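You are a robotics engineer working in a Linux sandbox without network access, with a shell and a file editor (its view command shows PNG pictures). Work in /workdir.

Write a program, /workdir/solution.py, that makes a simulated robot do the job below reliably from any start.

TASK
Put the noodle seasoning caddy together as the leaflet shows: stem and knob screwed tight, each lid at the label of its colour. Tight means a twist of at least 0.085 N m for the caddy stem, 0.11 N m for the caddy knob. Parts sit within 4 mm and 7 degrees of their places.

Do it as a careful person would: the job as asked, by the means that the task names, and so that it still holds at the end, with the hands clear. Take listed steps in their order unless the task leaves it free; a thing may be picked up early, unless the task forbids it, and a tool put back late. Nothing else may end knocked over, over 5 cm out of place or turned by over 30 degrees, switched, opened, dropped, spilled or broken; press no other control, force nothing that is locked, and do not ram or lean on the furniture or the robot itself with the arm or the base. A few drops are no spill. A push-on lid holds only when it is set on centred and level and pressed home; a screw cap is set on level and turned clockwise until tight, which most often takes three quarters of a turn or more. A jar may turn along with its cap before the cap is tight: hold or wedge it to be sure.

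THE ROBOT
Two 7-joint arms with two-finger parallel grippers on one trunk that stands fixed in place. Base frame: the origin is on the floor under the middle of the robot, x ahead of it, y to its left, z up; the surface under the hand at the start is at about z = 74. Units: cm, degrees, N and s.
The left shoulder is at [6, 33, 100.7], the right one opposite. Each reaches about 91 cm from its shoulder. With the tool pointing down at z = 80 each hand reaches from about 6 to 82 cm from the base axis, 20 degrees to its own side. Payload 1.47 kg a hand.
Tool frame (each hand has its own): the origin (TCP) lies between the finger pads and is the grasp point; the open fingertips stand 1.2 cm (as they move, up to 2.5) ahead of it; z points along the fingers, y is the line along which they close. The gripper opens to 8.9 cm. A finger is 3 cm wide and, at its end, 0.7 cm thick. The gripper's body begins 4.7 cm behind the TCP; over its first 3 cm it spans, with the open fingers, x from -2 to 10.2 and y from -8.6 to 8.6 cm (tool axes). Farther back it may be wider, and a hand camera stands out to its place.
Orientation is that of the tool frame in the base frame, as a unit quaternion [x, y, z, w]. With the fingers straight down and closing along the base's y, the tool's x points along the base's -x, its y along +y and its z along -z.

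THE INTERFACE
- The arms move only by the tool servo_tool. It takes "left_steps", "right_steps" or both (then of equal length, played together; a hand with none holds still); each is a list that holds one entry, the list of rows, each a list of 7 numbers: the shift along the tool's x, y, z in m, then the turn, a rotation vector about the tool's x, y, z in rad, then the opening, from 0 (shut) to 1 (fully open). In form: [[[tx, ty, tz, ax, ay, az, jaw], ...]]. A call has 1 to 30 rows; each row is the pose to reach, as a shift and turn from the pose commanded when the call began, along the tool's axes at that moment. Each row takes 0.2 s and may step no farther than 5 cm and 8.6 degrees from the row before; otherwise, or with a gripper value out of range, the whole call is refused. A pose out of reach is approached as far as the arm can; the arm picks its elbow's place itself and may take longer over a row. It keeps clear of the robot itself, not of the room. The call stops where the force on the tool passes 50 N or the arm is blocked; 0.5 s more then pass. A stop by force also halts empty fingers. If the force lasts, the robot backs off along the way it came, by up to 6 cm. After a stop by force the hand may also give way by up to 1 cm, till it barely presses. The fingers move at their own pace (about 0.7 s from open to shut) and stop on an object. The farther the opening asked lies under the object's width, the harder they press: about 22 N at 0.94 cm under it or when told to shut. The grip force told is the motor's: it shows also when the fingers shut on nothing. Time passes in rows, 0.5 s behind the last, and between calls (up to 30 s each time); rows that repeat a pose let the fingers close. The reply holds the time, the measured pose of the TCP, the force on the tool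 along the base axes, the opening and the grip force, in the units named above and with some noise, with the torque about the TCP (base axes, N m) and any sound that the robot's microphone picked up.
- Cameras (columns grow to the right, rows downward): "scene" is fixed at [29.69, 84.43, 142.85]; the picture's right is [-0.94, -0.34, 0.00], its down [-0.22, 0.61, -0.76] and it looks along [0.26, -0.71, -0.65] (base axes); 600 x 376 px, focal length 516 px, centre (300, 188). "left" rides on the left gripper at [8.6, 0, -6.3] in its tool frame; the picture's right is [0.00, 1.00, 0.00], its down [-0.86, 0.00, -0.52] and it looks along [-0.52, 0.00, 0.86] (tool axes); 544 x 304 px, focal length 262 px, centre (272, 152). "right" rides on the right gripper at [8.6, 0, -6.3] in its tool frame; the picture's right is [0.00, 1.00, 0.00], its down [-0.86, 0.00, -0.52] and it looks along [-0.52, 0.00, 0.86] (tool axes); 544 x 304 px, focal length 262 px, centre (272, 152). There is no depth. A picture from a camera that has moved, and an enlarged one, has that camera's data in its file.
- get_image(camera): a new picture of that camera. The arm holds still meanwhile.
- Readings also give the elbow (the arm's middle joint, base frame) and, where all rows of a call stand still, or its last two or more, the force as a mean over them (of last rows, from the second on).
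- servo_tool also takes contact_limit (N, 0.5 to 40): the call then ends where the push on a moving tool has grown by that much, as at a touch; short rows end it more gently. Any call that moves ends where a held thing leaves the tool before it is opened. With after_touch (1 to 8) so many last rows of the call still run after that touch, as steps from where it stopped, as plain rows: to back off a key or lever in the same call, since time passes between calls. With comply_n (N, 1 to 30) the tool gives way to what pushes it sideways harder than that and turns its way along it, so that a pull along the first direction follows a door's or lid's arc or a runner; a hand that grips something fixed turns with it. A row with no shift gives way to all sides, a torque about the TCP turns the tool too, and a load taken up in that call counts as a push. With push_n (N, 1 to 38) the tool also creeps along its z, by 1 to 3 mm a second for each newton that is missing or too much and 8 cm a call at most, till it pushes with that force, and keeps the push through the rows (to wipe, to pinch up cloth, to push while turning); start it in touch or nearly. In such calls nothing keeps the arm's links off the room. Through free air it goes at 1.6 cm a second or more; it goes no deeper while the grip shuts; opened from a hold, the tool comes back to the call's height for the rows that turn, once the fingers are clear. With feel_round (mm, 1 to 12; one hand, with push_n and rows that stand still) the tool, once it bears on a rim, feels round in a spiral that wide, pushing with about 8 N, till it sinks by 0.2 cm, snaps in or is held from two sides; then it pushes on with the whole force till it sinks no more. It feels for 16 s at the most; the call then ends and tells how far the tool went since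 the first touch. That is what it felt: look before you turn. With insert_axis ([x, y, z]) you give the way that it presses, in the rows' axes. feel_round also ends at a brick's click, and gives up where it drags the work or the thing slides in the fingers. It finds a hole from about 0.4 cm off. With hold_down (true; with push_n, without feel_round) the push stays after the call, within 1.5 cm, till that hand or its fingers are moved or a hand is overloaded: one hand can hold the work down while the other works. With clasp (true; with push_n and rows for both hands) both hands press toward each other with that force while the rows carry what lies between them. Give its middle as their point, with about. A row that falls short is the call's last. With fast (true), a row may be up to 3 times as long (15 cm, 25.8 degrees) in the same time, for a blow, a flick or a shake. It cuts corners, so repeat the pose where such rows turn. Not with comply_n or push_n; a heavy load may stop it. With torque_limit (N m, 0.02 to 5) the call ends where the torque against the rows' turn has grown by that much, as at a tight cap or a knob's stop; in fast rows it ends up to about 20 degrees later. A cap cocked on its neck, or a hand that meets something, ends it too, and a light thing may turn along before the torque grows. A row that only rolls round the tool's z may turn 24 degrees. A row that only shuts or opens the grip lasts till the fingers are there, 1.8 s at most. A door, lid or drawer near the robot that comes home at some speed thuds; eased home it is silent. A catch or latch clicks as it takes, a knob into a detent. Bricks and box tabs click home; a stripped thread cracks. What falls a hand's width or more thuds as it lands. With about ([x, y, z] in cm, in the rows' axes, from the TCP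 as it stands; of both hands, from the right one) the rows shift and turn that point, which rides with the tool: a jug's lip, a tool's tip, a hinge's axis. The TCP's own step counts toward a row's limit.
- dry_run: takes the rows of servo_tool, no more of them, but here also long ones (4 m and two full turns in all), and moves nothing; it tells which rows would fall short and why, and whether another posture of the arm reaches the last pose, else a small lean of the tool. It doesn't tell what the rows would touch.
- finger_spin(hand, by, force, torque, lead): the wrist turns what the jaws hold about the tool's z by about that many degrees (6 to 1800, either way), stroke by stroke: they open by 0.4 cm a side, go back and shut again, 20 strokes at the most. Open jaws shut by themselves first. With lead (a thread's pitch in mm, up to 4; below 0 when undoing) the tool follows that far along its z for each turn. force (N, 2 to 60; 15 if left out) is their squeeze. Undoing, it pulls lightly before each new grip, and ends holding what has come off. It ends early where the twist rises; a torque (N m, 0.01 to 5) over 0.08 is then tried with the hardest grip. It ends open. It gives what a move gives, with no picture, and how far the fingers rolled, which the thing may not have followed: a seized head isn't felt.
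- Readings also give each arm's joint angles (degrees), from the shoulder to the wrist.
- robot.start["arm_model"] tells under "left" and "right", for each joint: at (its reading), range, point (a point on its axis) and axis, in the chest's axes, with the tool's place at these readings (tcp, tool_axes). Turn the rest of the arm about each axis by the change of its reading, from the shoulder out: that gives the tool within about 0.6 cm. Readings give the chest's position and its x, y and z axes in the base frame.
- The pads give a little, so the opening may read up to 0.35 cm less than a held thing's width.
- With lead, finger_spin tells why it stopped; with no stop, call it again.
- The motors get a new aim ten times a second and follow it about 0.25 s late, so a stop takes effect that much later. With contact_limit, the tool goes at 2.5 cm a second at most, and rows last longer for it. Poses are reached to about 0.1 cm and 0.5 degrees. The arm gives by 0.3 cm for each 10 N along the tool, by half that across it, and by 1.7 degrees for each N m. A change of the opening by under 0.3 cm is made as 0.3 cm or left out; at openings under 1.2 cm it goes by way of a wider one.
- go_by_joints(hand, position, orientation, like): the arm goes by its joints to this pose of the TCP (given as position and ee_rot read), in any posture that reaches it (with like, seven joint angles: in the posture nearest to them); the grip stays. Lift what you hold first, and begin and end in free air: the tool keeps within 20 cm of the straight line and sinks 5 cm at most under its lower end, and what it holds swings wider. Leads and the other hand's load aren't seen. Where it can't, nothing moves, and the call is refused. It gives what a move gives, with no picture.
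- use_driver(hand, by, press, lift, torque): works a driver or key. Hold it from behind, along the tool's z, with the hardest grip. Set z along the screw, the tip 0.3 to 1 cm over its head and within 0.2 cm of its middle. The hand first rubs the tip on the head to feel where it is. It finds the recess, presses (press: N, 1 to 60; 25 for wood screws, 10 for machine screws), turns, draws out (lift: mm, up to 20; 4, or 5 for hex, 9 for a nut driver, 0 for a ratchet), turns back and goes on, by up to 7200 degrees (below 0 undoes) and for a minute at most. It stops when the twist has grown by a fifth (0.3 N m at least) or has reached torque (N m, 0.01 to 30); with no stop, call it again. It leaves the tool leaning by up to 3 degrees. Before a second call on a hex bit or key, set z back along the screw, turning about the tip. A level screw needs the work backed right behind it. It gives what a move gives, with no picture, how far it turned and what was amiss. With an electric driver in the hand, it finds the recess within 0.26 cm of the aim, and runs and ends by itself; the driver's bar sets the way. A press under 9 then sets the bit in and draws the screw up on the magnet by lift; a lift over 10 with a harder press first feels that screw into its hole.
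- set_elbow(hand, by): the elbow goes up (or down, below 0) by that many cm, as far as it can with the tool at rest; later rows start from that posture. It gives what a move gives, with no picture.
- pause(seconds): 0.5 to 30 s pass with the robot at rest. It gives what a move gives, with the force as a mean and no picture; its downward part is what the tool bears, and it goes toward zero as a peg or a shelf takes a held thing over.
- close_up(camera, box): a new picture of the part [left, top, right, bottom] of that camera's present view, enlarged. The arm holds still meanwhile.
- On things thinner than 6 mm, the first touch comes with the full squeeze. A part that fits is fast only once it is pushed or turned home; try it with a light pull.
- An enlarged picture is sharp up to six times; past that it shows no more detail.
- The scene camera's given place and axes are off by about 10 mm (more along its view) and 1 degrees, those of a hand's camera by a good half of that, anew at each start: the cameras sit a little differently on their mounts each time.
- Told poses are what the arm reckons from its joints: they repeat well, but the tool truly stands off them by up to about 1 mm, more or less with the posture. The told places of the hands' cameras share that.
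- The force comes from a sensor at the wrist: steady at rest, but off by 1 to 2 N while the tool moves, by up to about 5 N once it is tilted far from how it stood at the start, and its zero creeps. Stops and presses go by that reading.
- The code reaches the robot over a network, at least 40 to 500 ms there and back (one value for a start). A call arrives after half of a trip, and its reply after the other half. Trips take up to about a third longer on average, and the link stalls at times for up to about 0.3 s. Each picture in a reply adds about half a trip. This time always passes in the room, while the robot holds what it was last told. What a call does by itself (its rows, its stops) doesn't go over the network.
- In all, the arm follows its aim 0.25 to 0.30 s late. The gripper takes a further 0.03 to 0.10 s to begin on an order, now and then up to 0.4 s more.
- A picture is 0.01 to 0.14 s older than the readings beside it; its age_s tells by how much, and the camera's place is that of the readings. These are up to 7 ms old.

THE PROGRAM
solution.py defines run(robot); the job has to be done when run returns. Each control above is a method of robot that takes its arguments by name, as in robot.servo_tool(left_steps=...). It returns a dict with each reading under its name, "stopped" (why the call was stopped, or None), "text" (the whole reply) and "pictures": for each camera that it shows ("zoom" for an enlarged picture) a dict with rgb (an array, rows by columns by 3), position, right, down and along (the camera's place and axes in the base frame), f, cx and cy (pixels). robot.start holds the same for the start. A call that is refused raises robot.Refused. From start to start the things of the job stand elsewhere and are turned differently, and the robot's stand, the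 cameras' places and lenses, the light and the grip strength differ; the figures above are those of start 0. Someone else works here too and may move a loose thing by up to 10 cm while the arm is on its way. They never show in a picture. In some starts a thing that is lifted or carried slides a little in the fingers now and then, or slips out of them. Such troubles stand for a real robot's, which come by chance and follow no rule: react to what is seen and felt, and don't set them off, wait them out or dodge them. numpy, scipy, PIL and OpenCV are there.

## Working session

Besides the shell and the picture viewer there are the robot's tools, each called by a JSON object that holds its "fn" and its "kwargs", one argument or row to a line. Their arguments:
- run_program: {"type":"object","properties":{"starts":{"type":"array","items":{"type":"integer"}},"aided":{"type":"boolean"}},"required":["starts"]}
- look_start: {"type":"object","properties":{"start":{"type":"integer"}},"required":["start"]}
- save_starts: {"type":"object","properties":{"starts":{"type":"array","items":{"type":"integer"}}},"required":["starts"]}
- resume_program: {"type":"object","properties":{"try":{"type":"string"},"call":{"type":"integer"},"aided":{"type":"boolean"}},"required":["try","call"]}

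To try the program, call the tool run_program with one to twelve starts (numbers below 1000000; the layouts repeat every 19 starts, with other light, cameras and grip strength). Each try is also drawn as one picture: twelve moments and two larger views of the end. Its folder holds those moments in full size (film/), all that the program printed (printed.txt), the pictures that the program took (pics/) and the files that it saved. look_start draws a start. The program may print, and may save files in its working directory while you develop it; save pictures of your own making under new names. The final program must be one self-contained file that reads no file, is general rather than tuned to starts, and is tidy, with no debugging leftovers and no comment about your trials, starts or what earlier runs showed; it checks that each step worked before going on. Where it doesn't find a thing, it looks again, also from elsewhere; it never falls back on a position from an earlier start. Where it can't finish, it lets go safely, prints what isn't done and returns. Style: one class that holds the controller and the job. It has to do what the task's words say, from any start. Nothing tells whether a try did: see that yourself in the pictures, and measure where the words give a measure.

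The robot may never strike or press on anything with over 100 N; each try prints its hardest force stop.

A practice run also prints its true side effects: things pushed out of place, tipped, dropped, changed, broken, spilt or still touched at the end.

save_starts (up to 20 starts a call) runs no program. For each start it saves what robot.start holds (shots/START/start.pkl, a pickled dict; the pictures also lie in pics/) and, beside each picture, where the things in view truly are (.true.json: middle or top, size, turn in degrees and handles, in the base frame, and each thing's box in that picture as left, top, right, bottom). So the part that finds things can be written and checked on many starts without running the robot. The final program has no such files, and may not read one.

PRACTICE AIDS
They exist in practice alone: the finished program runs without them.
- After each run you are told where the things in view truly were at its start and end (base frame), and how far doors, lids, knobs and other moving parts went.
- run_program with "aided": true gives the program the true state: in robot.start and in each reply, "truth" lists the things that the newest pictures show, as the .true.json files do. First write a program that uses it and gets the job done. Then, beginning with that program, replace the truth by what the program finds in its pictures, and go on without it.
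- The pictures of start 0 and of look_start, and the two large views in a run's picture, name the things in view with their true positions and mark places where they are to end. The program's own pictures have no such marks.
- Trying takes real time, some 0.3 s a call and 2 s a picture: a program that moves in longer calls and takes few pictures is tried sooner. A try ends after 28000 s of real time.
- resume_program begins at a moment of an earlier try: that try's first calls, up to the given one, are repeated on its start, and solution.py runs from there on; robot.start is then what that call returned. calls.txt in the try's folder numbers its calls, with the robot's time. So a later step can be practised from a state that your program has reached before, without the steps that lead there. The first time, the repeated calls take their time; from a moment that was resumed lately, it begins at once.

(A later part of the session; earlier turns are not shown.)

```bash
cd /workdir && wc -l src/*.py dev/*.py && cat src/1_geom.py src/2_shapes.py src/3_vision.py
```

```text
    88 src/1_geom.py
    52 src/2_shapes.py
   196 src/3_vision.py
   180 src/4_find.py
   113 src/5_hand.py
   112 src/6_plan.py
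   168 src/7_robot.py
   161 src/8_look.py
   285 src/9_job.py
    73 dev/base.py
    19 dev/e1.py
    25 dev/e2.py
    22 dev/e3.py
    34 dev/e4.py
    31 dev/e5.py
    11 dev/e6.py
    12 dev/e7.py
    37 dev/fit0.py
    31 dev/full.py
    18 dev/gv.py
    29 dev/lib.py
    19 dev/ov.py
     9 dev/pm.py
    17 dev/prof.py
    12 dev/room.py
    40 dev/shim.py
    27 dev/t1.py
    17 dev/t2.py
    35 dev/t3.py
    21 dev/t4.py
    10 dev/t5.py
    20 dev/t6.py
    27 dev/t7.py
  1951 total
"""Puts the noodle seasoning caddy together: stem, knob, pots, lids, spoons.

Every part is found by matching its known shape to the hand cameras' pictures. Grasps are
chosen with a model of the hand, so that it keeps clear of everything else on the table.
Lengths are in cm, angles in degrees, forces in N and torques in N m.
"""
from collections import Counter
from types import SimpleNamespace

import cv2
import numpy as np
from scipy.optimize import least_squares, linear_sum_assignment
from scipy.spatial.transform import Rotation

UP = np.array([0.0, 0.0, 1.0])
TABLE = 74.0


# ---------------------------------------------------------------- geometry

def unit(vector):
    return vector / np.maximum(np.linalg.norm(vector, axis=-1, keepdims=True), 1e-9)


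def dot(a, b):
    return (a * b).sum(axis=-1, keepdims=True)


def heading(angle):
    return np.array([np.cos(np.radians(angle)), np.sin(np.radians(angle)), 0.0])


def bearing(vector):
    return np.degrees(np.arctan2(vector[1], vector[0]))


def wrap(angle):
    return (angle + 180) % 360 - 180


def gap(a, b):
    """Distance between two points as seen from above."""
    return np.hypot(a[0] - b[0], a[1] - b[1])


def frame(position=(0, 0, 0), turn=(0, 0, 0)):
    """A pose as a 4 x 4 matrix, from a position and a rotation vector."""
    pose = np.eye(4)
    pose[:3, :3] = cv2.Rodrigues(np.radians(np.asarray(turn, float)))[0]
    pose[:3, 3] = position
    return pose


def carry(pose, points):
    return np.asarray(points, float) @ pose[:3, :3].T + pose[:3, 3]


def shifted(pose, shift):
    return frame(shift) @ pose


def angle_between(a, b):
    return np.degrees(np.arccos(np.clip(unit(a) @ unit(b), -1, 1)))


def tool_pose(position, yaw, lean=(0, 0)):
    """The tool pointing down with its camera toward yaw, its fingers then swung toward lean."""
    return frame(position, (lean[1], -lean[0], 0)) @ frame(turn=yaw * UP) @ np.diag([1, -1, -1, 1])


def yaw_and_lean(pose):
    lean = unit(pose[:2, 2]) * angle_between(pose[:3, 2], -UP)
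    return bearing((frame(turn=(-lean[1], lean[0], 0)) @ pose)[:3, 0]), lean


def circle(radius, z, count=32):
    angles = np.linspace(0, 2 * np.pi, count, endpoint=False)
    return np.column_stack([radius * np.cos(angles), radius * np.sin(angles), np.full(count, z)])


def lathe(*profile):
    """The corners of a convex turned piece, from (radius, z) pairs."""
    return np.vstack([circle(radius, z) for radius, z in profile])


def lattice(xs, ys, zs):
    return np.array([[x, y, z] for x in xs for y in ys for z in zs], float)

# ---------------------------------------------------------------- the parts

PAINTS = ("red", "yellow", "green", "blue")
PARTS = ("stem", "knob", *["pot"] * 4, *PAINTS, *["spoon"] * 4)
TRAY_TOP, RING_TOP, STUD_TOP = 1.6, 3.0, 2.6
STEM_SHOULDER, POT_HEIGHT, LID_PLUG, LID_HEIGHT = 11.5, 6.8, 0.7, 1.6
SPOON_LENGTH, SPOON_SLOPE = 6.9, 9.0
RINGS = lattice((-4.3, 4.3), (-4.3, 4.3), [TRAY_TOP])
LABELS = lattice((-4.3, 4.3), (-8.5, 8.5), [TRAY_TOP])
LEAFLET_FACE = frame(turn=(0, -62, 0))
LEAFLET_PLAN = carry(LEAFLET_FACE, [(1.2, -10.8, 0), (1.2, -19.9, 0), (10.4, -19.9, 0), (10.4, -10.8, 0)])


def shape(solids, marks=()):
    """Convex solids and flat outlines with their colours. An outline has its colour on its left."""
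    return SimpleNamespace(solids=solids, marks=marks)


def lid_shape(paint):
    return shape([(paint, lathe((2.15, 0), (2.35, 0.2), (2.35, LID_PLUG))),
                  (paint, lathe((2.75, LID_PLUG), (2.75, 1.5), (2.65, LID_HEIGHT)))],
                 [("hole", circle(0.93, 1.45))])


SHAPES = {
    "tray": shape([("wood", lattice((-8.95, 8.95), (-9.75, 9.75), (0.1, 1.3)))],
                  [("shine", bead + ring) for ring in RINGS for bead in (circle(3.12, 1.2), circle(2.81, 1.0)[::-1])]),
    "block": shape([("wood", lattice((-9, 9), (-3, 3), (0, 7.8)))]),
    "leaflet": shape([("paper", np.array([(x, y, z) for x, z in ((0, 0), (14, 26.5), (19.3, 0)) for y in (-21, 21)]))],
                     [("wood", LEAFLET_PLAN[::-1])]),
    "stem": shape([("metal", lathe((1.4, 0), (1.4, 0.35))),
                   ("metal", lathe((0.8, 0.35), (0.8, STEM_SHOULDER))),
                   ("metal", lathe((0.28, STEM_SHOULDER), (0.28, 12.4)))]),
    "knob": shape([("wood", lathe((1.2, 0), (1.2, 1.0))),
                   ("wood", lathe((1.2, 1.0), (1.8, 1.5), (1.8, 2.9), (1.3, 3.4)))]),
    "pot": shape([("glass", lathe((2.7, 0), (2.7, POT_HEIGHT)))],
                 [("glass", circle(2.45, POT_HEIGHT)[::-1])]),
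    "spoon": shape([("wood", lathe((1.25, 0), (1.25, 1.7), (0.95, 2.0))),
                    ("wood", lathe((0.6, -0.8), (0.85, -0.55), (0.85, 0))),
                    ("metal", lathe((0.16, -5.1), (0.16, -0.8))),
                    ("metal", lathe((0.05, -SPOON_LENGTH), (0.45, -6.6), (0.65, -5.9), (0.45, -5.2)))]),
    **{paint: lid_shape(paint) for paint in PAINTS},
}


def resting_pose(kind, x, y, yaw):
    """How a thing rests on the table. A spoon lies with its bowl toward yaw."""
    if kind == "spoon":
        return frame((x, y, TABLE + 1.24), yaw * UP) @ frame(turn=(0, SPOON_SLOPE - 90, 0))
    return frame((x, y, TABLE), yaw * UP)


# ---------------------------------------------------------------- seeing

HUES = {"red": (-2, 11), "wood": (24, 13), "yellow": (50, 10), "green": (125, 40), "blue": (215, 25)}


def ramp(value, low, high):
    return np.clip((value - low) / (high - low), 0, 1)


def likeness(colour, rgb):
    """How much each pixel looks like the colour, from 0 to 1. The bare table reads (1, 1, 1)."""
    hue, _, most = cv2.split(cv2.cvtColor(rgb, cv2.COLOR_RGB2HSV))
    least = rgb.min(axis=-1)
    saturation = (most - least) / (most + 0.06)
    if colour == "glass":
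        red, green, blue = cv2.split(rgb)
        tint = np.minimum(green - red, 1.5 * (blue - red)) / (green + 0.2)
        return ramp(tint, 0.015, 0.07) * ramp(saturation, 0.5, 0.35)
    if colour == "ink":
        return ramp(least, 0.8, 0.45)
    if colour in ("metal", "shine", "paper"):
        return ramp(saturation, 0.45, 0.25) * ramp(least, 0.15, 0.4)
    if colour == "hole":
        return ramp(most, 0.9, 0.3)
    middle, spread = HUES[colour]
    return ramp(abs(wrap(hue - middle)), spread + 3, spread - 3) * ramp(saturation, 0.25, 0.45)


def table_colour(rgb):
    """The commonest bright and pale colour in a picture."""
    pixels = rgb[::4, ::4].reshape(-1, 3).astype(float)
    pale = np.ptp(pixels, axis=1) < 0.4 * pixels.max(axis=1)
    return np.median(pixels[pale & (pixels[:, 1] > np.median(pixels[:, 1]))], axis=0)


def make_view(picture, hand, white, mount, blockers):
    """A picture with its colour cast taken out. blockers are the solids of the hand that it may show."""
    told = frame(picture["position"])
    told[:3, :3] = np.column_stack([picture["right"], picture["down"], picture["along"]])
    return SimpleNamespace(rgb=(picture["rgb"] / white).astype(np.float32), told=told, pose=told @ mount,
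                           f=picture["f"], centre=np.array([picture["cx"], picture["cy"]]) - 0.5,
                           size=np.array(picture["rgb"].shape[1::-1]), blockers=blockers, hand=hand, maps={})


def project(view, points, camera=None):
    camera = view.pose if camera is None else camera
    local = (points - camera[:3, 3]) @ camera[:3, :3]
    return view.centre + view.f * local[..., :2] / np.maximum(local[..., 2:], 0.5)


def pixels_per_cm(view, point):
    return view.f / max((point - view.pose[:3, 3]) @ view.pose[:3, 2], 0.5)


def in_picture(view, pixels, margin=0):
    return ((pixels >= margin) & (pixels <= view.size - 1 - margin)).all(axis=-1)


def cover(view, solids, margin=0):
    """For each pixel the top of the highest of these solids that it shows, or 0; margin widens them."""
    tops = np.zeros(view.size[::-1], np.float32)
    for solid in sorted(solids, key=lambda solid: solid[:, 2].max()):
        if ((solid - view.pose[:3, 3]) @ view.pose[:3, 2]).max() > 0:
            hull = cv2.convexHull(np.round(project(view, solid).clip(-2e4, 2e4)).astype(np.int32))
            cv2.fillConvexPoly(tops, hull, solid[:, 2].max())
            cv2.polylines(tops, [hull], True, solid[:, 2].max(), int(2 * margin + 1))
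    return tops


def solids_of(kind, pose):
    return [carry(pose, solid) for _, solid in SHAPES[kind].solids]


def outline(view, kind, pose, tops):
    """Points of a thing that should show as edges: places in its frame, picture normals, colours.

    tops holds for each pixel the height under which something else hides it.
    """
    form = SHAPES[kind]
    spacing = max(2.5, 0.15 * pixels_per_cm(view, pose[:3, 3]))
    flat = [project(view, solid).astype(np.float32) for solid in solids_of(kind, pose)]
    orders = [cv2.convexHull(pixels, clockwise=True, returnPoints=False)[:, 0] for pixels in flat]
    loops = [(colour, solid[order]) for (colour, solid), order in zip(form.solids, orders)]
    found = []
    for index, (colour, loop) in enumerate(loops + list(form.marks)):
        loop = np.vstack([loop, loop[:1]])
        steps = np.diff(project(view, carry(pose, loop)), axis=0)
        run = np.r_[0, np.cumsum(np.linalg.norm(steps, axis=1))]
        stations = np.linspace(0, run[-1], int(np.clip(run[-1] / spacing, 8, 160)), endpoint=False)
        points = np.column_stack([np.interp(stations, run, column) for column in loop.T])
        sides = np.minimum(np.searchsorted(run, stations, "right") - 1, len(steps) - 1)
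        normals = unit(steps[sides] @ [[0, 1], [-1, 0]])
        places = carry(pose, points)
        pixels = project(view, places)
        keep = in_picture(view, pixels, 2)
        keep[keep] = tops[tuple(np.round(pixels[keep]).astype(int).T[::-1])] < places[keep, 2] + 0.15
        for other, order in enumerate(orders):
            if other != index < len(loops):
                keep[keep] = [cv2.pointPolygonTest(flat[other][order], tuple(pixel), True) < -0.5
                              for pixel in pixels[keep] + normals[keep]]
        if keep.any():
            found.append((points[keep], normals[keep], colour))
    return found


def edge_strength(view, pixels, normals, colour, reach):
    """For each pixel, how much of an edge of that colour lies at each half pixel along its normal."""
    offsets = np.arange(-2 * reach - 5, 2 * reach + 6) / 2
    places = (pixels[:, None] + offsets[:, None] * normals[:, None]).astype(np.float32)
    side = (0.7 * normals @ [[0, 1], [-1, 0]]).astype(np.float32)[:, None]
    rgb = sum(cv2.remap(view.rgb, places + k * side, None, cv2.INTER_LINEAR, borderMode=cv2.BORDER_REPLICATE)
              for k in (-1, 0, 1)) / 3
    change = rgb[:, 6:-4] - rgb[:, 4:-6]
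    alike = likeness(colour, rgb)
    inner, outer = np.maximum(alike[:, :-10], alike[:, 2:-8]), np.minimum(alike[:, 10:], alike[:, 8:-2])
    if colour in ("metal", "paper"):
        return np.abs(change).max(axis=2) * (0.3 + 0.7 * inner)
    if colour == "shine":
        return np.maximum(-change.min(axis=2), 0) * (0.15 + 0.85 * inner * (1 - outer))
    if colour == "hole":
        return np.maximum(change.max(axis=2), 0)
    if colour == "glass":
        tint = np.maximum(change[..., 0] - 0.6 * change[..., 1], 0) * 4 * (0.15 + 0.85 * inner)
        return np.maximum(tint, 0.4 * np.abs(change).min(axis=2))
    return np.abs(change).max(axis=2) * (0.1 + 0.9 * inner * (1 - outer))


def fit(views, kind, pose, freedoms, hiders=()):
    """Moves a thing until its outline lies on the edges in the views.

    freedoms holds one row for each way it may move: the likely shift and turn (base axes, about
    its origin). Gives the pose, the share of the outline that found an edge, and the matches.
    """
    freedoms = np.asarray(freedoms, float)

    def placed(amounts):
        motion = amounts @ freedoms
        result = frame(turn=motion[3:]) @ pose
        result[:3, 3] = pose[:3, 3] + motion[:3]
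        return result

    views = [view for view in views if in_picture(view, project(view, pose[:3, 3]), -60)]
    masks = [2 * cover(view, view.blockers, 1 + view.f / 150) + cover(view, hiders, 1 + view.f / 150) for view in views]
    amounts, support, matches = np.zeros(len(freedoms)), 0.0, []
    trials = np.random.default_rng(0).normal(size=(1200, len(freedoms))).clip(-2.5, 2.5)
    for doubt in (1.0, 0.35, 0.1, 0.0, 0.0):
        here, nudged = placed(amounts), [placed(amounts + 0.01 * way) for way in np.eye(len(freedoms))]
        groups = []
        for view, mask in zip(views, masks):
            for points, normals, colour in outline(view, kind, here, mask):
                pixels = project(view, carry(here, points))
                slopes = np.column_stack([((project(view, carry(other, points)) - pixels) * normals).sum(axis=1)
                                          for other in nudged]) / 0.01
                groups.append((view, points, normals, colour, pixels, slopes))
        if sum(len(group[1]) for group in groups) < 12:
            return SimpleNamespace(pose=pose, support=0.0, matches=[])
        slopes = np.vstack([group[5] for group in groups])
        typical = np.percentile(np.linalg.norm(slopes, axis=1), 80)
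        reach = int(min(2.5 * doubt * typical, 70)) + 3
        strength = np.vstack([edge_strength(view, pixels, normals, colour, reach)
                              for view, _, normals, colour, pixels, _ in groups]).astype(np.float32)
        rows = np.arange(len(strength))
        if doubt:
            votes = cv2.GaussianBlur(strength / (strength + 0.08), (0, 1), max(1.0, 0.5 * doubt * typical))
            votes[:, [0, -1]] = np.median(votes)
            every = rows[::1 + len(rows) // 600]
            columns = np.round(2 * (doubt * trials @ slopes[every].T + reach)).astype(int).clip(0, 4 * reach)
            scores = votes[every, columns].mean(axis=1) * (1 - 0.01 * ((amounts + doubt * trials) ** 2).mean(axis=1))
            amounts = amounts + doubt * trials[np.argsort(scores)[-5:]].mean(axis=0)
            continue
        peak = 1 + (strength * np.hanning(4 * reach + 9)[4:-4])[:, 1:-1].argmax(axis=1)
        before, top, after = (strength[rows, peak + k] for k in (-1, 0, 1))
        offsets = (peak + ((after - before) / (2 * np.maximum(2 * top - before - after, 1e-4))).clip(-1, 1)) / 2 - reach
        weights = top / (top + 0.05)
        step = least_squares(lambda s: np.r_[weights * (slopes @ s - offsets), 0.5 * (amounts + s)],
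                             0 * amounts, loss="cauchy", f_scale=0.6).x
        amounts = amounts + step
        good = (np.abs(slopes @ step - offsets) < 1.5) & (top > 0.025)
        support, matches, first = good.mean(), [], 0
        for view, points, normals, _, pixels, _ in groups:
            span = slice(first, first + len(points))
            first += len(points)
            seen = pixels + offsets[span, None] * normals
            matches.append((view, points[good[span]], normals[good[span]], seen[good[span]]))
    return SimpleNamespace(pose=placed(amounts), support=support, matches=matches)


def on_table(shift, turn=0.0):
    """The freedoms of a thing that may slide and turn on the table."""
    return np.diag([shift, shift, 0, 0, 0, turn])[[0, 1, 5] if turn else [0, 1]]


def anyhow(shift, turn):
    return np.diag([shift] * 3 + [turn] * 3)
```

```bash
cd /workdir && cat src/4_find.py src/5_hand.py
```

```text
# ---------------------------------------------------------------- finding things on the table

PLAINEST = ("tray", "leaflet", "block", *PAINTS, "pot", "knob", "stem", "spoon")
CELL, CORNER, CELLS = 0.3, np.array([15.0, -48.0]), (280, 420)


def spots(radii, heights, middle=(0, 0, 0)):
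    return np.vstack([circle(radius, z, int(4 + 3 * radius)) for radius in radii for z in heights]) + middle


def border(half_x, half_y, z):
    along = np.linspace(-1, 1, 7)
    return np.vstack([lattice(half_x * along, (-half_y, half_y), [z]), lattice((-half_x, half_x), half_y * along, [z])])


# For each kind: the turns to try, and points round its foot with a colour that speaks for or against it.
PROBES = {
    "tray": (range(0, 180, 3), [
        ("wood", 0.6, np.vstack([spots([1], [0], ring) for ring in RINGS] + [lattice([-8.2, 0, 8.2], [-6, 6], [1.6])])),
        ("shine", 0.4, np.vstack([spots([2.95], [1.2], ring) for ring in RINGS])),
        ("wood", -0.3, border(9.6, 10.4, 1.6))]),
    "block": (range(0, 180, 4), [
        ("wood", 1.0, np.vstack([border(8.4, 2.4, z) for z in (1, 7.5)])),
        ("wood", -0.5, border(10, 4, 7.5))]),
    "leaflet": (range(-45, 46, 2), [
        ("ink", 0.5, carry(LEAFLET_FACE, lattice((2, 4, 6, 8, 9.6), (-19, -16.6, -14, -11.6), [0]))),
        ("ink", 0.5, carry(LEAFLET_FACE, lattice((4.5, 16.5), (-17, -14, -7, -4, 4, 7, 14, 17), [0]))),
        ("ink", -1.0, carry(LEAFLET_FACE, lattice((0.3, 12.5), np.linspace(-20, 20, 9), [0]))),
        ("ink", -0.5, carry(LEAFLET_FACE, lattice((2, 8, 9.6), (-9, -1.5, 1.5, 9, 11.5, 19.5), [0])))]),
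    "pot": ([0], [("glass", 1.0, spots((1, 2.3), (1, 3.5, 6.3))), ("glass", -0.5, spots([5], [3.5]))]),
    "stem": ([0], [("contrast", 1.0, spots([0.3], range(1, 12, 2))), ("contrast", -0.7, spots([2.5], (3, 9)))]),
    "knob": ([0], [("wood", 1.0, spots((0.7, 1.5), [2.2])), ("wood", -0.7, spots([2.8], [2.2]))]),
    "spoon": (range(0, 360, 6), [
        ("wood", 0.8, spots([0.7], [1.4], (-0.8, 0, 0))),
        ("wood", -0.5, spots([2.4], [1.4], (-0.8, 0, 0))),
        ("contrast", 0.5, np.array([(x, 0, 0.9 if x < 4 else 0.3) for x in (1.5, 2.3, 3.1, 3.9, 4.7, 5.5, 6, 6.4)])),
        ("contrast", -0.3, lattice((3, 4.5), (-1.2, 1.2), [0.9]))]),
    **{paint: ([0], [(paint, 1.0, spots((1.5, 2.3), [1.6])), (paint, -0.7, spots([3.8], [1.6]))]) for paint in PAINTS},
}


def colour_map(view, colour):
    """The likeness of a whole picture. Bare metal is told by its contrast with what lies round it."""
    if colour not in view.maps:
        if colour == "contrast":
            grey = (view.rgb.mean(axis=2) * 150).clip(0, 255).astype(np.uint8)
            ground = cv2.medianBlur(grey, 2 * int(view.f / 16) + 1).astype(np.float32)
            view.maps[colour] = ramp(abs(grey - ground) / (ground + 20), 0.03, 0.2) * likeness("metal", view.rgb)
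        else:
            view.maps[colour] = likeness(colour, view.rgb)
    return view.maps[colour]


def plan_view(view, image, height):
    """What a picture shows of the level plane at that height over the table, cell by cell."""
    grid = np.array([[0, CELL, CORNER[0]], [CELL, 0, CORNER[1]], [0, 0, TABLE + height], [0, 0, 1]])
    lens = np.array([[view.f, 0, view.centre[0]], [0, view.f, view.centre[1]], [0, 0, 1]])
    return cv2.warpPerspective(image.astype(np.float32), lens @ np.linalg.inv(view.pose)[:3] @ grid, CELLS[::-1],
                               flags=cv2.INTER_LINEAR | cv2.WARP_INVERSE_MAP)


def candidates(views, kind, explained, count, doubt=0):
    """The likeliest resting poses of a kind of thing with their scores, leaving out the explained solids.

    doubt is taken off the scores, cell by cell.
    """
    yaws, probes = PROBES[kind]
    free = [cover(view, [*view.blockers, *explained], view.f / 130) == 0 for view in views]
    planes, pad = {}, 90
    for colour, _, points in probes:
        for height in set(points[:, 2].round(1)):
            seen = sum(plan_view(view, mask, height) for view, mask in zip(views, free))
            shown = sum(plan_view(view, mask * colour_map(view, colour), height) for view, mask in zip(views, free))
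            planes[colour, height] = np.pad(shown / (seen + 0.7), pad)
    best, turn = np.full(CELLS, -1, np.float32), np.zeros(CELLS)
    for yaw in yaws:
        score = np.zeros(CELLS, np.float32)
        for colour, weight, points in probes:
            starts = pad + np.round(carry(frame(turn=yaw * UP), points)[:, :2] / CELL).astype(int)
            score += weight / len(points) * sum(planes[colour, height][row:, column:][:CELLS[0], :CELLS[1]]
                                                for (row, column), height in zip(starts, points[:, 2].round(1)))
        turn[score > best] = yaw
        best = np.maximum(best, score)
    best -= doubt
    found = []
    for _ in range(count):
        row, column = np.unravel_index(best.argmax(), CELLS)
        found.append((best[row, column], resting_pose(kind, *CORNER + CELL * np.array([row, column]), turn[row, column])))
        cv2.circle(best, (int(column), int(row)), 6, -1, -1)
    return found


def outside(places):
    """How far each cell lies outside the area that these places span."""
    away = np.ones(CELLS, np.uint8)
    cv2.fillConvexPoly(away, cv2.convexHull(((np.array(places)[:, :2] - CORNER) / CELL)[:, ::-1].astype(np.int32)), 0)
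    return CELL * cv2.distanceTransform(away, cv2.DIST_L2, 5)


def thing_at(kind, pose):
    return SimpleNamespace(kind=kind, pose=pose)


def hiders_of(thing, things):
    return [solid for other in things if other is not thing for solid in solids_of(other.kind, other.pose)]


def middle_of(thing):
    corners = np.vstack(solids_of(thing.kind, thing.pose))
    return (corners.min(axis=0) + corners.max(axis=0)) / 2


def seems_gone(view, thing, things):
    """Whether a view shows a good part of the thing's place, but hardly any of its colour there."""
    colour, solid = max(SHAPES[thing.kind].solids, key=lambda piece: np.ptp(piece[1], axis=0).prod())
    corners = carry(thing.pose, solid)
    if colour in ("metal", "paper") or not in_picture(view, project(view, corners)).all():
        return False
    whole = cover(view, [corners]) > 0
    shown = whole & (cover(view, view.blockers + hiders_of(thing, things), 3) < corners[:, 2].mean())
    return shown.sum() > 0.6 * whole.sum() and colour_map(view, colour)[shown].mean() < (0.1 if colour == "glass" else 0.25)


def find_all(views, kinds, known):
    """Finds one thing for each of the kinds, the plainest first, so that each explains its part of the views."""
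    found = []
    for kind in sorted(kinds, key=PLAINEST.index):
        explained = hiders_of(None, known + found)
        doubt = 0
        if kind in ("knob", "stem", "spoon") and explained:
            doubt = 0.6 * ramp(outside(np.vstack(explained)), 8, 30)
        freedoms = on_table(0.4, {"spoon": 5, "tray": 2, "block": 2, "leaflet": 1}.get(kind, 0))
        guesses = candidates(views, kind, explained, 4, doubt)
        fits = [(score, fit(views, kind, pose, freedoms, explained))
                for score, pose in guesses if score > max(0.2, 0.65 * guesses[0][0])]
        score, best = max(fits, key=lambda pair: pair[0] * pair[1].support, default=(0, None))
        if best and best.support > 0.3:
            found.append(thing_at(kind, best.pose))
    return found


def label_colours(views, tray):
    """The paint of the label beside each ring."""
    votes = np.zeros((len(LABELS), len(PAINTS)))
    for view in views:
        for index, label in enumerate(LABELS):
            pixels = project(view, carry(tray, label + lattice(np.linspace(-3, 3, 15), (-0.5, 0, 0.5), [0])))
            if in_picture(view, pixels).all():
                columns, rows = pixels.round().astype(int).T
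                votes[index] += [colour_map(view, paint)[rows, columns].mean() for paint in PAINTS]
    return [PAINTS[index] for index in linear_sum_assignment(votes, maximize=True)[1]]


def camera_mount(views, things, others):
    """How a hand's camera really sits, from views of the same things from many sides; None if they disagree."""
    mount = np.eye(4)
    for shift in (1.0, 0.3):
        matches = []
        for view in views:
            view.pose = view.told @ mount
            for index, thing in enumerate(things):
                hiders = hiders_of(thing, others)
                rough = fit([view], thing.kind, thing.pose, on_table(shift, 2 * (thing.kind == "tray")), hiders)
                fine = fit([view], thing.kind, rough.pose, anyhow(0.3, 1), hiders)
                matches += [(index, *match) for match in fine.matches if fine.support > 0.5]

        def misses(values):
            mount, moves = frame(values[:3], values[3:6]), values[7:].reshape(-1, 3)
            poses = [shifted(thing.pose, (x, y, values[6])) @ frame(turn=turn * UP)
                     for thing, (x, y, turn) in zip(things, moves)]
            return np.concatenate([values[:6], values[6:7] * 30, moves.ravel() * 0.3] + [
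                dot(project(view, carry(poses[index], points), view.told @ mount) - seen, normals)[:, 0]
                for index, view, points, normals, seen in matches])

        result = least_squares(misses, np.zeros(7 + 3 * len(things)), loss="cauchy", f_scale=0.5)
        mount = frame(result.x[:3], result.x[3:6])
    agreed = len({id(match[1]) for match in matches}) >= len(views) - 1 and np.percentile(abs(result.fun), 90) < 1.2
    return mount if agreed else None


# ---------------------------------------------------------------- the hand and the room it needs

HANDS = ("left", "right")
SHOULDER = {"left": np.array([6, 33, 100.7]), "right": np.array([6, -33, 100.7])}
UPPER_ARM, FOREARM, ELBOW_KINK, WRIST_BEHIND, WRIST_ASIDE = 29.7, 35.2, 12.6, 24.7, 7.6
OTHER, MIRROR = {"left": "right", "right": "left"}, {"left": 1, "right": -1}
LENS = frame((8.6, 0, -6.3), (0, -31.2, 0)) @ frame(turn=90 * UP)
OPEN, HIGH = 8.9, 106.0
PARKS = {"left": tool_pose((28, 56, 110), 45), "right": tool_pose((28, -34, 110), 0)}
SURVEY = {"left": ((44, 22), (72, 22), (72, 48), (44, 48)), "right": ((44, -20), (72, -20), (72, 2), (44, 2))}
# Views for measuring a camera: its roll and distance, and how far and which way the tool leans.
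CALIBRATION = ((0, 32, 22, 0), (85, 35, 20, 90), (145, 32, 0, 0), (60, 40, 0, 0), (-30, 40, 0, 0), (-85, 32, 20, -90),
               (-145, 35, 0, 0))
PARK_ROOM = {"left": ((0, 42), (49, 84)), "right": ((0, 41), (-64, -27))}


def fingertip(opening):
    """How far the fingertips stand ahead of the TCP: they swing on links as they close."""
    return np.sqrt(5.5 ** 2 - (opening / 2 - 0.9) ** 2) - 2.95


def finger_solids(opening):
    pad, tip = opening / 2, fingertip(opening)
    knee_y, knee_z = (np.interp(opening, (0, 3.3, 6.2, OPEN), ends)
                      for ends in ((5.2, 6.7, 7.9, 8.7), (-3.7, -4.4, -5.5, -6.8)))
    link = [(pad + 1.4, tip - 4.2), (knee_y, knee_z), (pad + 0.3, tip - 6.5), (5.2, knee_z - 2.6)]
    finger = [lattice((-1.65, 1.65), (pad, pad + 0.7), (tip - 4.05, tip)),
              lattice((-1.1, 1.1), (pad + 0.7, pad + 1.45), (tip - 4.2, tip - 0.9)),
              lattice((-1.45, 1.45), (pad, pad + 1.6), (-4.7, tip - 3.8)),
              np.array([(x, y, z) for x in (-0.8, 0.8) for y, z in link])]
    return finger + [solid * (1, -1, 1) for solid in finger]


def skin(corners, spacing):
    """Points all over the faces of a solid with eight corners, which come in a lattice's order."""
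    block = np.reshape(corners, (2, 2, 2, 3))
    counts = [2 + int(np.linalg.norm(np.diff(block, axis=axis), axis=-1).max() / spacing) for axis in range(3)]
    shares = [np.linspace((1, 0), (0, 1), count) for count in counts]
    outer = np.ones(counts, bool)
    outer[1:-1, 1:-1, 1:-1] = False
    return np.einsum("ai,bj,ck,ijkx->abcx", *shares, block)[outer]


BODY = np.vstack([
    skin([(x, y, z) for x0, x1 in ((-3.8, -2.1), (3.8, 2.8)) for y in (-5.2, 5.2)
          for x, z in ((x0, -15.5), (x1, -4.7))], 1.3),
    skin(lattice((-5.8, -3.3), (-1.75, 1.75), (-12.1, -8.1)), 1.2),
    skin([(x, y, z) for y in (-1.6, 1.6) for x, z in ((7.4, -7.9), (9.7, -6.3), (9.1, -9.9), (11.3, -8.6))], 1.2),
    np.linspace((3.7, 0, -11.5), (8, 0, -8.6), 6),
    *(circle(5, z, 16) for z in range(-30, -15, 2))])


def finger_points(*openings):
    """Points on the fingers at these openings, densest at their tips."""
    solids = [solid for opening in openings for solid in finger_solids(opening)]
    tips = [lattice(np.linspace(-1.65, 1.65, 12), side * (opening / 2 + np.array([0, 0.35, 0.7])), [fingertip(opening)])
            for opening in openings for side in (-1, 1)]
    return np.vstack([skin(solid, 1.1) for solid in solids] + tips)


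def spare_reach(hand, poses):
    """How much farther the arm could stretch with the tool at these poses."""
    along = poses[..., :3, 2]
    line = poses[..., :3, 3] - WRIST_BEHIND * along - SHOULDER[hand]
    aside = np.linalg.norm(np.cross(line, along), axis=-1) - WRIST_ASIDE
    return UPPER_ARM + FOREARM - np.hypot(aside, dot(line, along)[..., 0])


def within_reach(hand, poses, spare=0.4):
    """The poses, drawn level toward the shoulder as far as that is needed to reach them."""
    poses = poses.copy()
    for _ in range(8):
        inward = unit((SHOULDER[hand] - poses[..., :3, 3] + WRIST_BEHIND * poses[..., :3, 2]) * (1, 1, 0))
        poses[..., :3, 3] += np.maximum(spare - spare_reach(hand, poses), 0)[..., None] * inward
    return poses


def station_poses(hand, stations):
    """The tool poses, kept within reach, for rows of x, y, z, yaw and lean."""
    return within_reach(hand, np.array([tool_pose(row[:3], row[3], row[4:]) for row in stations]))


def posture(hand, poses):
    """Roughly how the arm stands at these poses with its elbow up.

    roll is the camera's direction, counted from straight away from the forearm: the joint ends near
    180. bend is the angle between forearm and tool, below 0 where the wrist would have to flip over.
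    """
    across, closing, along, tcp = (poses[..., :3, column] for column in range(4))
    heel = tcp - WRIST_BEHIND * along
    forearm = unit(heel - SHOULDER[hand])
    for _ in range(4):
        ahead = unit(forearm - dot(forearm, along) * along)
        wrist = heel - WRIST_ASIDE * ahead
        line = wrist - SHOULDER[hand]
        length = np.sqrt(dot(line, line))
        corner = np.arccos(((FOREARM ** 2 + length ** 2 - UPPER_ARM ** 2) / (2 * FOREARM * length)).clip(-1, 1))
        dip = corner + np.radians(ELBOW_KINK) - np.arcsin(line[..., 2:] / length)
        outward = unit(line * (1, 1, 0))
        forearm = outward * np.cos(dip) - UP * np.sin(dip)
    bend = np.degrees(np.arccos(dot(forearm, along).clip(-1, 1))) * np.sign(dot(ahead, outward) + 0.05)
    roll = np.degrees(np.arctan2(dot(ahead, closing), dot(ahead, across)))
    return SimpleNamespace(roll=roll[..., 0], bend=bend[..., 0], outward=outward,
                           joints=np.stack([heel, wrist, wrist - 10 * forearm], axis=-2))


def viewpoint(target, yaw, lean, distance, off_axis=22.0):
    """The tool pose from which its camera sees the target that far off, above the fingers."""
    pose = tool_pose((0, 0, 0), yaw, lean)
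    ray = np.array([-np.sin(np.radians(off_axis)), 0, np.cos(np.radians(off_axis))])
    return shifted(pose, target - carry(pose, LENS[:3, 3] + distance * ray))
```

```bash
cd /workdir && cat src/6_plan.py src/7_robot.py
```

```text
# ---------------------------------------------------------------- choosing grips

MARGINS = np.array([0.0, 0.1, 0.25, 0.5, 0.8, 1.2, 1.8])
FINE, FINE_CORNER, FINE_CELLS = 0.1, np.array([0.0, -65.0]), (1150, 1500)
SPINS = np.array([frame(turn=angle * UP) for angle in range(0, 360, 10)])
BALL = np.vstack([circle(7 * np.cos(dip), -7 * np.sin(dip), 12) for dip in (0, 0.5, 1.0, 1.4)])

HOVER = 9.0
TWISTS = {"stem": 0.085, "knob": 0.11}
# For each part: how far above its seat it can first touch, and how far above it counts as in.
ENTRIES = {"stem": (1.1, 0.85), "knob": (1.1, 1.15), "pot": (1.5, 0.5), "lid": (0.8, 0.3), "spoon": (SPOON_LENGTH, 0.6)}
# For each part that stands: its width, and the heights at which the fingertips may take it, best first.
STANDING_GRIPS = {"stem": (1.6, [8.6]), "knob": (3.6, [1.0]), "pot": (5.4, [3.4, 4.4, 5.3]),
                  **dict.fromkeys(PAINTS, (5.5, [0.6]))}


def columns(thing):
    """Convex pieces that between them hold a thing."""
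    if thing.kind == "leaflet":
        return [carry(thing.pose, lattice((0.53 * z - 0.8, 19.3), (-21, 21), [z])) for z in range(1, 28)]
    return solids_of(thing.kind, thing.pose) + [carry(thing.pose, loop) for _, loop in SHAPES[thing.kind].marks]


def skyline(pieces):
    """For each margin, a map of the height under which a point comes that close to one of the pieces."""
    maps = np.full((len(MARGINS) - 1, *FINE_CELLS), TABLE + 0.1, np.float32)
    for piece in sorted(pieces, key=lambda piece: piece[:, 2].max()):
        hull = cv2.convexHull(np.round((piece[:, :2] - FINE_CORNER) / FINE)[:, ::-1].astype(np.int32))
        for heights, margin in zip(maps, MARGINS[1:]):
            cv2.fillConvexPoly(heights, hull, piece[:, 2].max() + margin)
            cv2.polylines(heights, [hull], True, piece[:, 2].max() + margin, int(2 * margin / FINE))
    return maps


def clearance(sky, points):
    """The widest margin that each set of points keeps. What is clear also has a clear way straight up."""
    cells = np.round((points[..., :2] - FINE_CORNER) / FINE).astype(int).clip(0, np.array(FINE_CELLS) - 1)
    return MARGINS[(sky[:, cells[..., 0], cells[..., 1]] < points[..., 2]).all(axis=-1).sum(axis=0)]


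def carry_all(poses, points):
    return points @ poses[:, :3, :3].transpose(0, 2, 1) + poses[:, None, :3, 3]


def hand_clearance(hand, poses, fingers, sky):
    wrist = (posture(hand, poses).joints[:, :, None] + BALL).reshape(len(poses), -1, 3)
    return clearance(sky, np.hstack([carry_all(poses, fingers), carry_all(poses, BODY) - 0.5 * UP, wrist]))


def merits(hand, poses, fingers, sky):
    """How good these tool poses are, by the room round the hand and the ease of the arm; 0 is unfit."""
    arm, spare = posture(hand, poses), spare_reach(hand, poses)
    near = dot(arm.joints[:, 1] - SHOULDER[hand], arm.outward)[:, 0] < 16
    able = (spare > 0.8) & (abs(arm.roll) < 158) & (arm.bend > 20) & ~near
    ease = (1 - 0.3 * ramp(abs(arm.roll), 110, 160) - 0.02 * abs(arm.roll) / 160
            - 0.2 * ramp(spare, 2.5, 0.8) - 0.3 * ramp(arm.bend, 40, 20))
    result = np.zeros(len(poses))
    if able.any():
        result[able] = ease[able] * np.sqrt(np.minimum(hand_clearance(hand, poses[able], fingers, sky), 1.2) / 1.2)
    return result


def pinch(point, width, lean, turn=0, side=0):
    """The tool with the ends of its pads at a point, its fingers swung toward +x by lean."""
    pose = frame(turn=(side, 0, 0)) @ tool_pose((0, 0, 0), turn, (lean, 0))
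    toward_lower_corner = -np.sign(pose[2, 0]) * min(abs(lean) / 22, 0.9)
    return shifted(pose, point - carry(pose, (toward_lower_corner, 0, fingertip(width))))


def grip(pose, width, opening, worth, seats=True, short=0.0):
    """A way to hold a part. seats: it can be put in its place so, and is then let go that far short."""
    return SimpleNamespace(pose=pose, width=width, opening=opening, worth=worth, seats=seats, short=short,
                           fingers=finger_points(opening, width))


def standing_grips(kind):
    width, heights = STANDING_GRIPS[kind]
    return [grip(pinch((height + 0.012 * abs(lean)) * UP, width, lean), width, width + slack,
                 1 - 0.008 * abs(lean) - 0.08 * rank - 0.15 * (slack < 2), lean == 0 or kind not in ("stem", "knob"))
            for rank, height in enumerate(heights) for lean in (0, 8, -8, 16, -16, 26, -26) for slack in (2.2, 1.0)]


def spoon_grips():
    """A spoon that is taken with the hand leaning well over can be turned upright; other grips only move it."""
    ways = [(-1.2, 2.5, lean, 0, side) for lean in (40, 50, 32) for side in (0, 8, -8)]
    ways += [(x, width, lean, turn, side) for x, width in ((-0.9, 2.5), (2.8, 0.3)) for turn in (0, 180)
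             for lean in (0, 12, -12, 25, -25, -40) for side in (0, 10, -10, 19, -19)]
    lying, grips = np.linalg.inv(resting_pose("spoon", 0, 0, 0)), []
    for x, width, lean, turn, side in ways:
        for slack in (1.8, 0.9):
            pose = pinch(np.array([x, 0, TABLE]), width, lean, turn, side)
            pose = lying @ shifted(pose, (TABLE + 0.25 - carry(pose, finger_points(width + slack, width))[:, 2].min()) * UP)
            seats = lean > 30
            worth = 1 - 0.01 * abs(side) - 0.005 * abs(lean - 40 * seats) - 0.15 * (slack < 1) - 0.3 * (width < 1)
            short = 0.2 - carry(pose, finger_points(width + slack, width))[:, 2].min()
            grips.append(grip(pose, width, width + slack, worth, seats, short))
    return grips


GRIPS = {kind: sorted(spoon_grips() if kind == "spoon" else standing_grips(kind), key=lambda way: -way.worth)
         for kind in (*STANDING_GRIPS, "spoon")}


def ways_to_take(kind):
    """The turns under which a grip stays as good: a part that stands may be taken from any side."""
    return SPINS[:1] if kind == "spoon" else SPINS


def best_of(plans):
    return max(filter(None, plans), key=lambda plan: plan.worth, default=None)


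# ---------------------------------------------------------------- the job

class CaddyBuilder:
    """The controller and the job. A step that goes wrong raises RuntimeError and is begun anew."""

    def __init__(self, robot):
        self.robot = robot
        self.readings = dict(robot.start)
        self.jaw = dict.fromkeys(HANDS, OPEN)
        self.mount = {hand: np.eye(4) for hand in HANDS}
        self.white = {hand: table_colour(robot.start["pictures"][hand]["rgb"]) for hand in HANDS}
        self.parked = set()
        self.tray = None
        self.loose = []
        self.seats = []
        self.beyond_parts = None
        self.load = None

    # ---- controls

    def call(self, control, **arguments):
        reply = getattr(self.robot, control)(**arguments)
        self.readings.update(reply)
        return reply

    def tool(self, hand):
        pose = frame(self.readings[hand + "_position"])
        pose[:3, :3] = Rotation.from_quat(self.readings[hand + "_ee_rot"]).as_matrix()
        return pose

    def servo(self, hand, poses, **limits):
        """Plays these poses as rows, and gives the reason if the call is stopped."""
        steps = np.linalg.inv(self.tool(hand)) @ np.array(poses)
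        rows = np.column_stack([steps[:, :3, 3] / 100, Rotation.from_matrix(steps[:, :3, :3]).as_rotvec(),
                                np.full(len(steps), self.jaw[hand] / OPEN)])
        self.parked.discard(hand)
        stopped = self.call("servo_tool", **{hand + "_steps": [rows.tolist()]}, **limits)["stopped"]
        if self.load and self.readings[hand + "_opening"] < self.load.way.width - 1.0:
            kind, self.load = self.load.kind, None
            raise RuntimeError(f"the {kind} has left the fingers")
        return stopped

    def set_jaw(self, hand, opening):
        self.jaw[hand] = float(np.clip(opening, 0, OPEN))
        self.servo(hand, [self.tool(hand)] * 2)
        return self.readings[hand + "_opening"]

    def stations(self, hand, goal):
        """The tool's pose and the goal as rows of x, y, z, yaw and lean, the yaw unwound for the wrist."""
        roll = MIRROR[hand] * self.readings[hand + "_joint angles"][6]
        rows = []
        for pose in (self.tool(hand), goal):
            yaw, lean = yaw_and_lean(pose)
            arm = posture(hand, pose)
            stays = not rows or abs(wrap(yaw - rows[0][3])) < 12
            unwound = bearing(arm.outward) + (roll if stays else arm.roll)
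            rows.append([*pose[:3, 3], unwound + wrap(yaw - unwound), *lean])
        return np.array(rows)

    def follow(self, hand, start, end, stride=4.0, **limits):
        """Goes straight from one station to another, starting and ending gently."""
        step = end - start
        length = max(np.linalg.norm(step[:3]) / stride, (abs(step[3]) + np.linalg.norm(step[4:])) / 8)
        calls = int(length / 23) + 1
        share = np.linspace(0, 1, int(1.25 * length / calls) + 2)[1:]
        share -= 0.2 * np.sin(2 * np.pi * share) / (2 * np.pi)
        for index in range(calls):
            stopped = self.servo(hand, station_poses(hand, start + np.outer((index + share) / calls, step)), **limits)
            if stopped:
                return stopped
        return None

    def move(self, hand, goal, stride=4.0):
        stopped = self.follow(hand, *self.stations(hand, goal), stride)
        if stopped:
            raise RuntimeError(f"the {hand} hand was {stopped}")

    def rise(self, hand, height, stride=4.0):
        self.move(hand, shifted(self.tool(hand), height * UP), stride)

    def settle(self, hand, goal, point=(0, 0, 0)):
        """Moves to a pose nearby, till a point that rides with the tool is exactly in its place."""
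        for _ in range(3):
            self.move(hand, goal, 2.0)
            if np.linalg.norm(carry(self.tool(hand), point) - carry(goal, point)) < 0.05:
                return

    def feel_down(self, hand, depth, stride=0.2, force=4.0):
        """Lowers the tool that far at most. Tells whether it touched something."""
        goal = shifted(self.tool(hand), -depth * UP)
        return bool(self.follow(hand, *self.stations(hand, goal), stride, contact_limit=force))

    def press(self, hand, force, **search):
        """Pushes straight down with that force, whichever way the tool leans."""
        self.servo(hand, [self.tool(hand)] * 5, push_n=force, **search,
                   **({"insert_axis": (-self.tool(hand)[2, :3]).tolist()} if search else {}))

    def lift_force(self, hand):
        return self.call("pause", seconds=0.5)[hand + "_mean force"][2]

    def jump(self, hand, goal):
        """Goes by the joints, high over the table, and ends with the elbow up."""
        if self.tool(hand)[2, 3] < HIGH - 1:
            self.rise(hand, HIGH - self.tool(hand)[2, 3])
        arm = posture(hand, goal)
        like = [-MIRROR[hand] * bearing(arm.outward), 10, 0, 100, 0, 70, MIRROR[hand] * arm.roll]
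        self.parked.discard(hand)
        stopped = self.call("go_by_joints", hand=hand, position=goal[:3, 3].tolist(), like=np.array(like).tolist(),
                            orientation=Rotation.from_matrix(goal[:3, :3]).as_quat().tolist())["stopped"]
        if stopped:
            raise RuntimeError(f"the {hand} hand was {stopped}")

    def park(self, hand):
        if hand not in self.parked:
            self.jump(hand, PARKS[hand])
            self.set_jaw(hand, 2.0)
            self.parked.add(hand)

    def raise_elbow(self, hand):
        """An elbow that has drifted sideways could meet a wall, and cramps the wrist."""
        elbow = self.readings[hand + "_elbow"] - SHOULDER[hand]
        if abs(np.cross(posture(hand, self.tool(hand)).outward, elbow)[2]) > 5:
            self.call("set_elbow", hand=hand, by=15)

    def travel(self, hand, goal, opening=None):
        """Goes up as far as is needed to clear everything, across, and down to the goal with that opening."""
        self.park(OTHER[hand])
        now = self.readings[hand + "_opening"]
        sky, fingers = self.room(hand, slack=2.0), finger_points(now, opening or now)
        ends = self.stations(hand, goal)
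        for level in np.arange(ends[:, 2].min(), 120, 1.5):
            raised = np.maximum(ends, np.where(np.arange(6) == 2, level, -np.inf))
            poses = station_poses(hand, np.linspace(*raised, 50))
            room = hand_clearance(hand, poses, fingers, sky)
            if self.load:
                cargo = np.vstack(solids_of(self.load.kind, self.load.pose))
                room = np.minimum(room, clearance(sky, carry_all(poses, cargo) - 0.8 * UP))
            if room.min() == MARGINS[-1]:
                break
        else:
            raise RuntimeError(f"the {hand} hand has no free way")
        for leg, (start, end) in enumerate(((ends[0], raised[0]), raised, (raised[1], ends[1]))):
            if leg == 2 and opening and abs(opening - now) > 0.2:
                self.set_jaw(hand, opening)
            if abs(end - start).max() > 0.05:
                stopped = self.follow(hand, start, end)
                if stopped:
                    raise RuntimeError(f"the {hand} hand was {stopped}")
                self.raise_elbow(hand)
        if angle_between(self.tool(hand)[:3, 0], goal[:3, 0]) > 3 or gap(self.tool(hand)[:, 3], goal[:, 3]) > 1:
            raise RuntimeError(f"the {hand} hand fell short")

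    def look(self, hand, at=None, radius=None):
        """A picture from the hand's camera, enlarged round a point if one is given."""
        tool = self.tool(hand)
        blockers = [carry(tool, solid) for solid in finger_solids(self.readings[hand + "_opening"])]
        if at is None:
            picture = self.call("get_image", camera=hand)["pictures"][hand]
        else:
            wide = self.robot.start["pictures"][hand]
            x, y, z = carry(np.linalg.inv(tool @ LENS @ self.mount[hand]), at)
            size = np.array(wide["rgb"].shape[1::-1])
            half = size / 2 * np.clip(2 * radius * wide["f"] / z / size[1], 1 / 6, 1)
            middle = np.clip(wide["f"] * np.array([x, y]) / z + (wide["cx"], wide["cy"]), half, size - half)
            box = np.r_[middle - half, middle + half].round().astype(int).tolist()
            picture = self.call("close_up", camera=hand, box=box)["pictures"]["zoom"]
        return make_view(picture, hand, self.white[hand], self.mount[hand], blockers)
```

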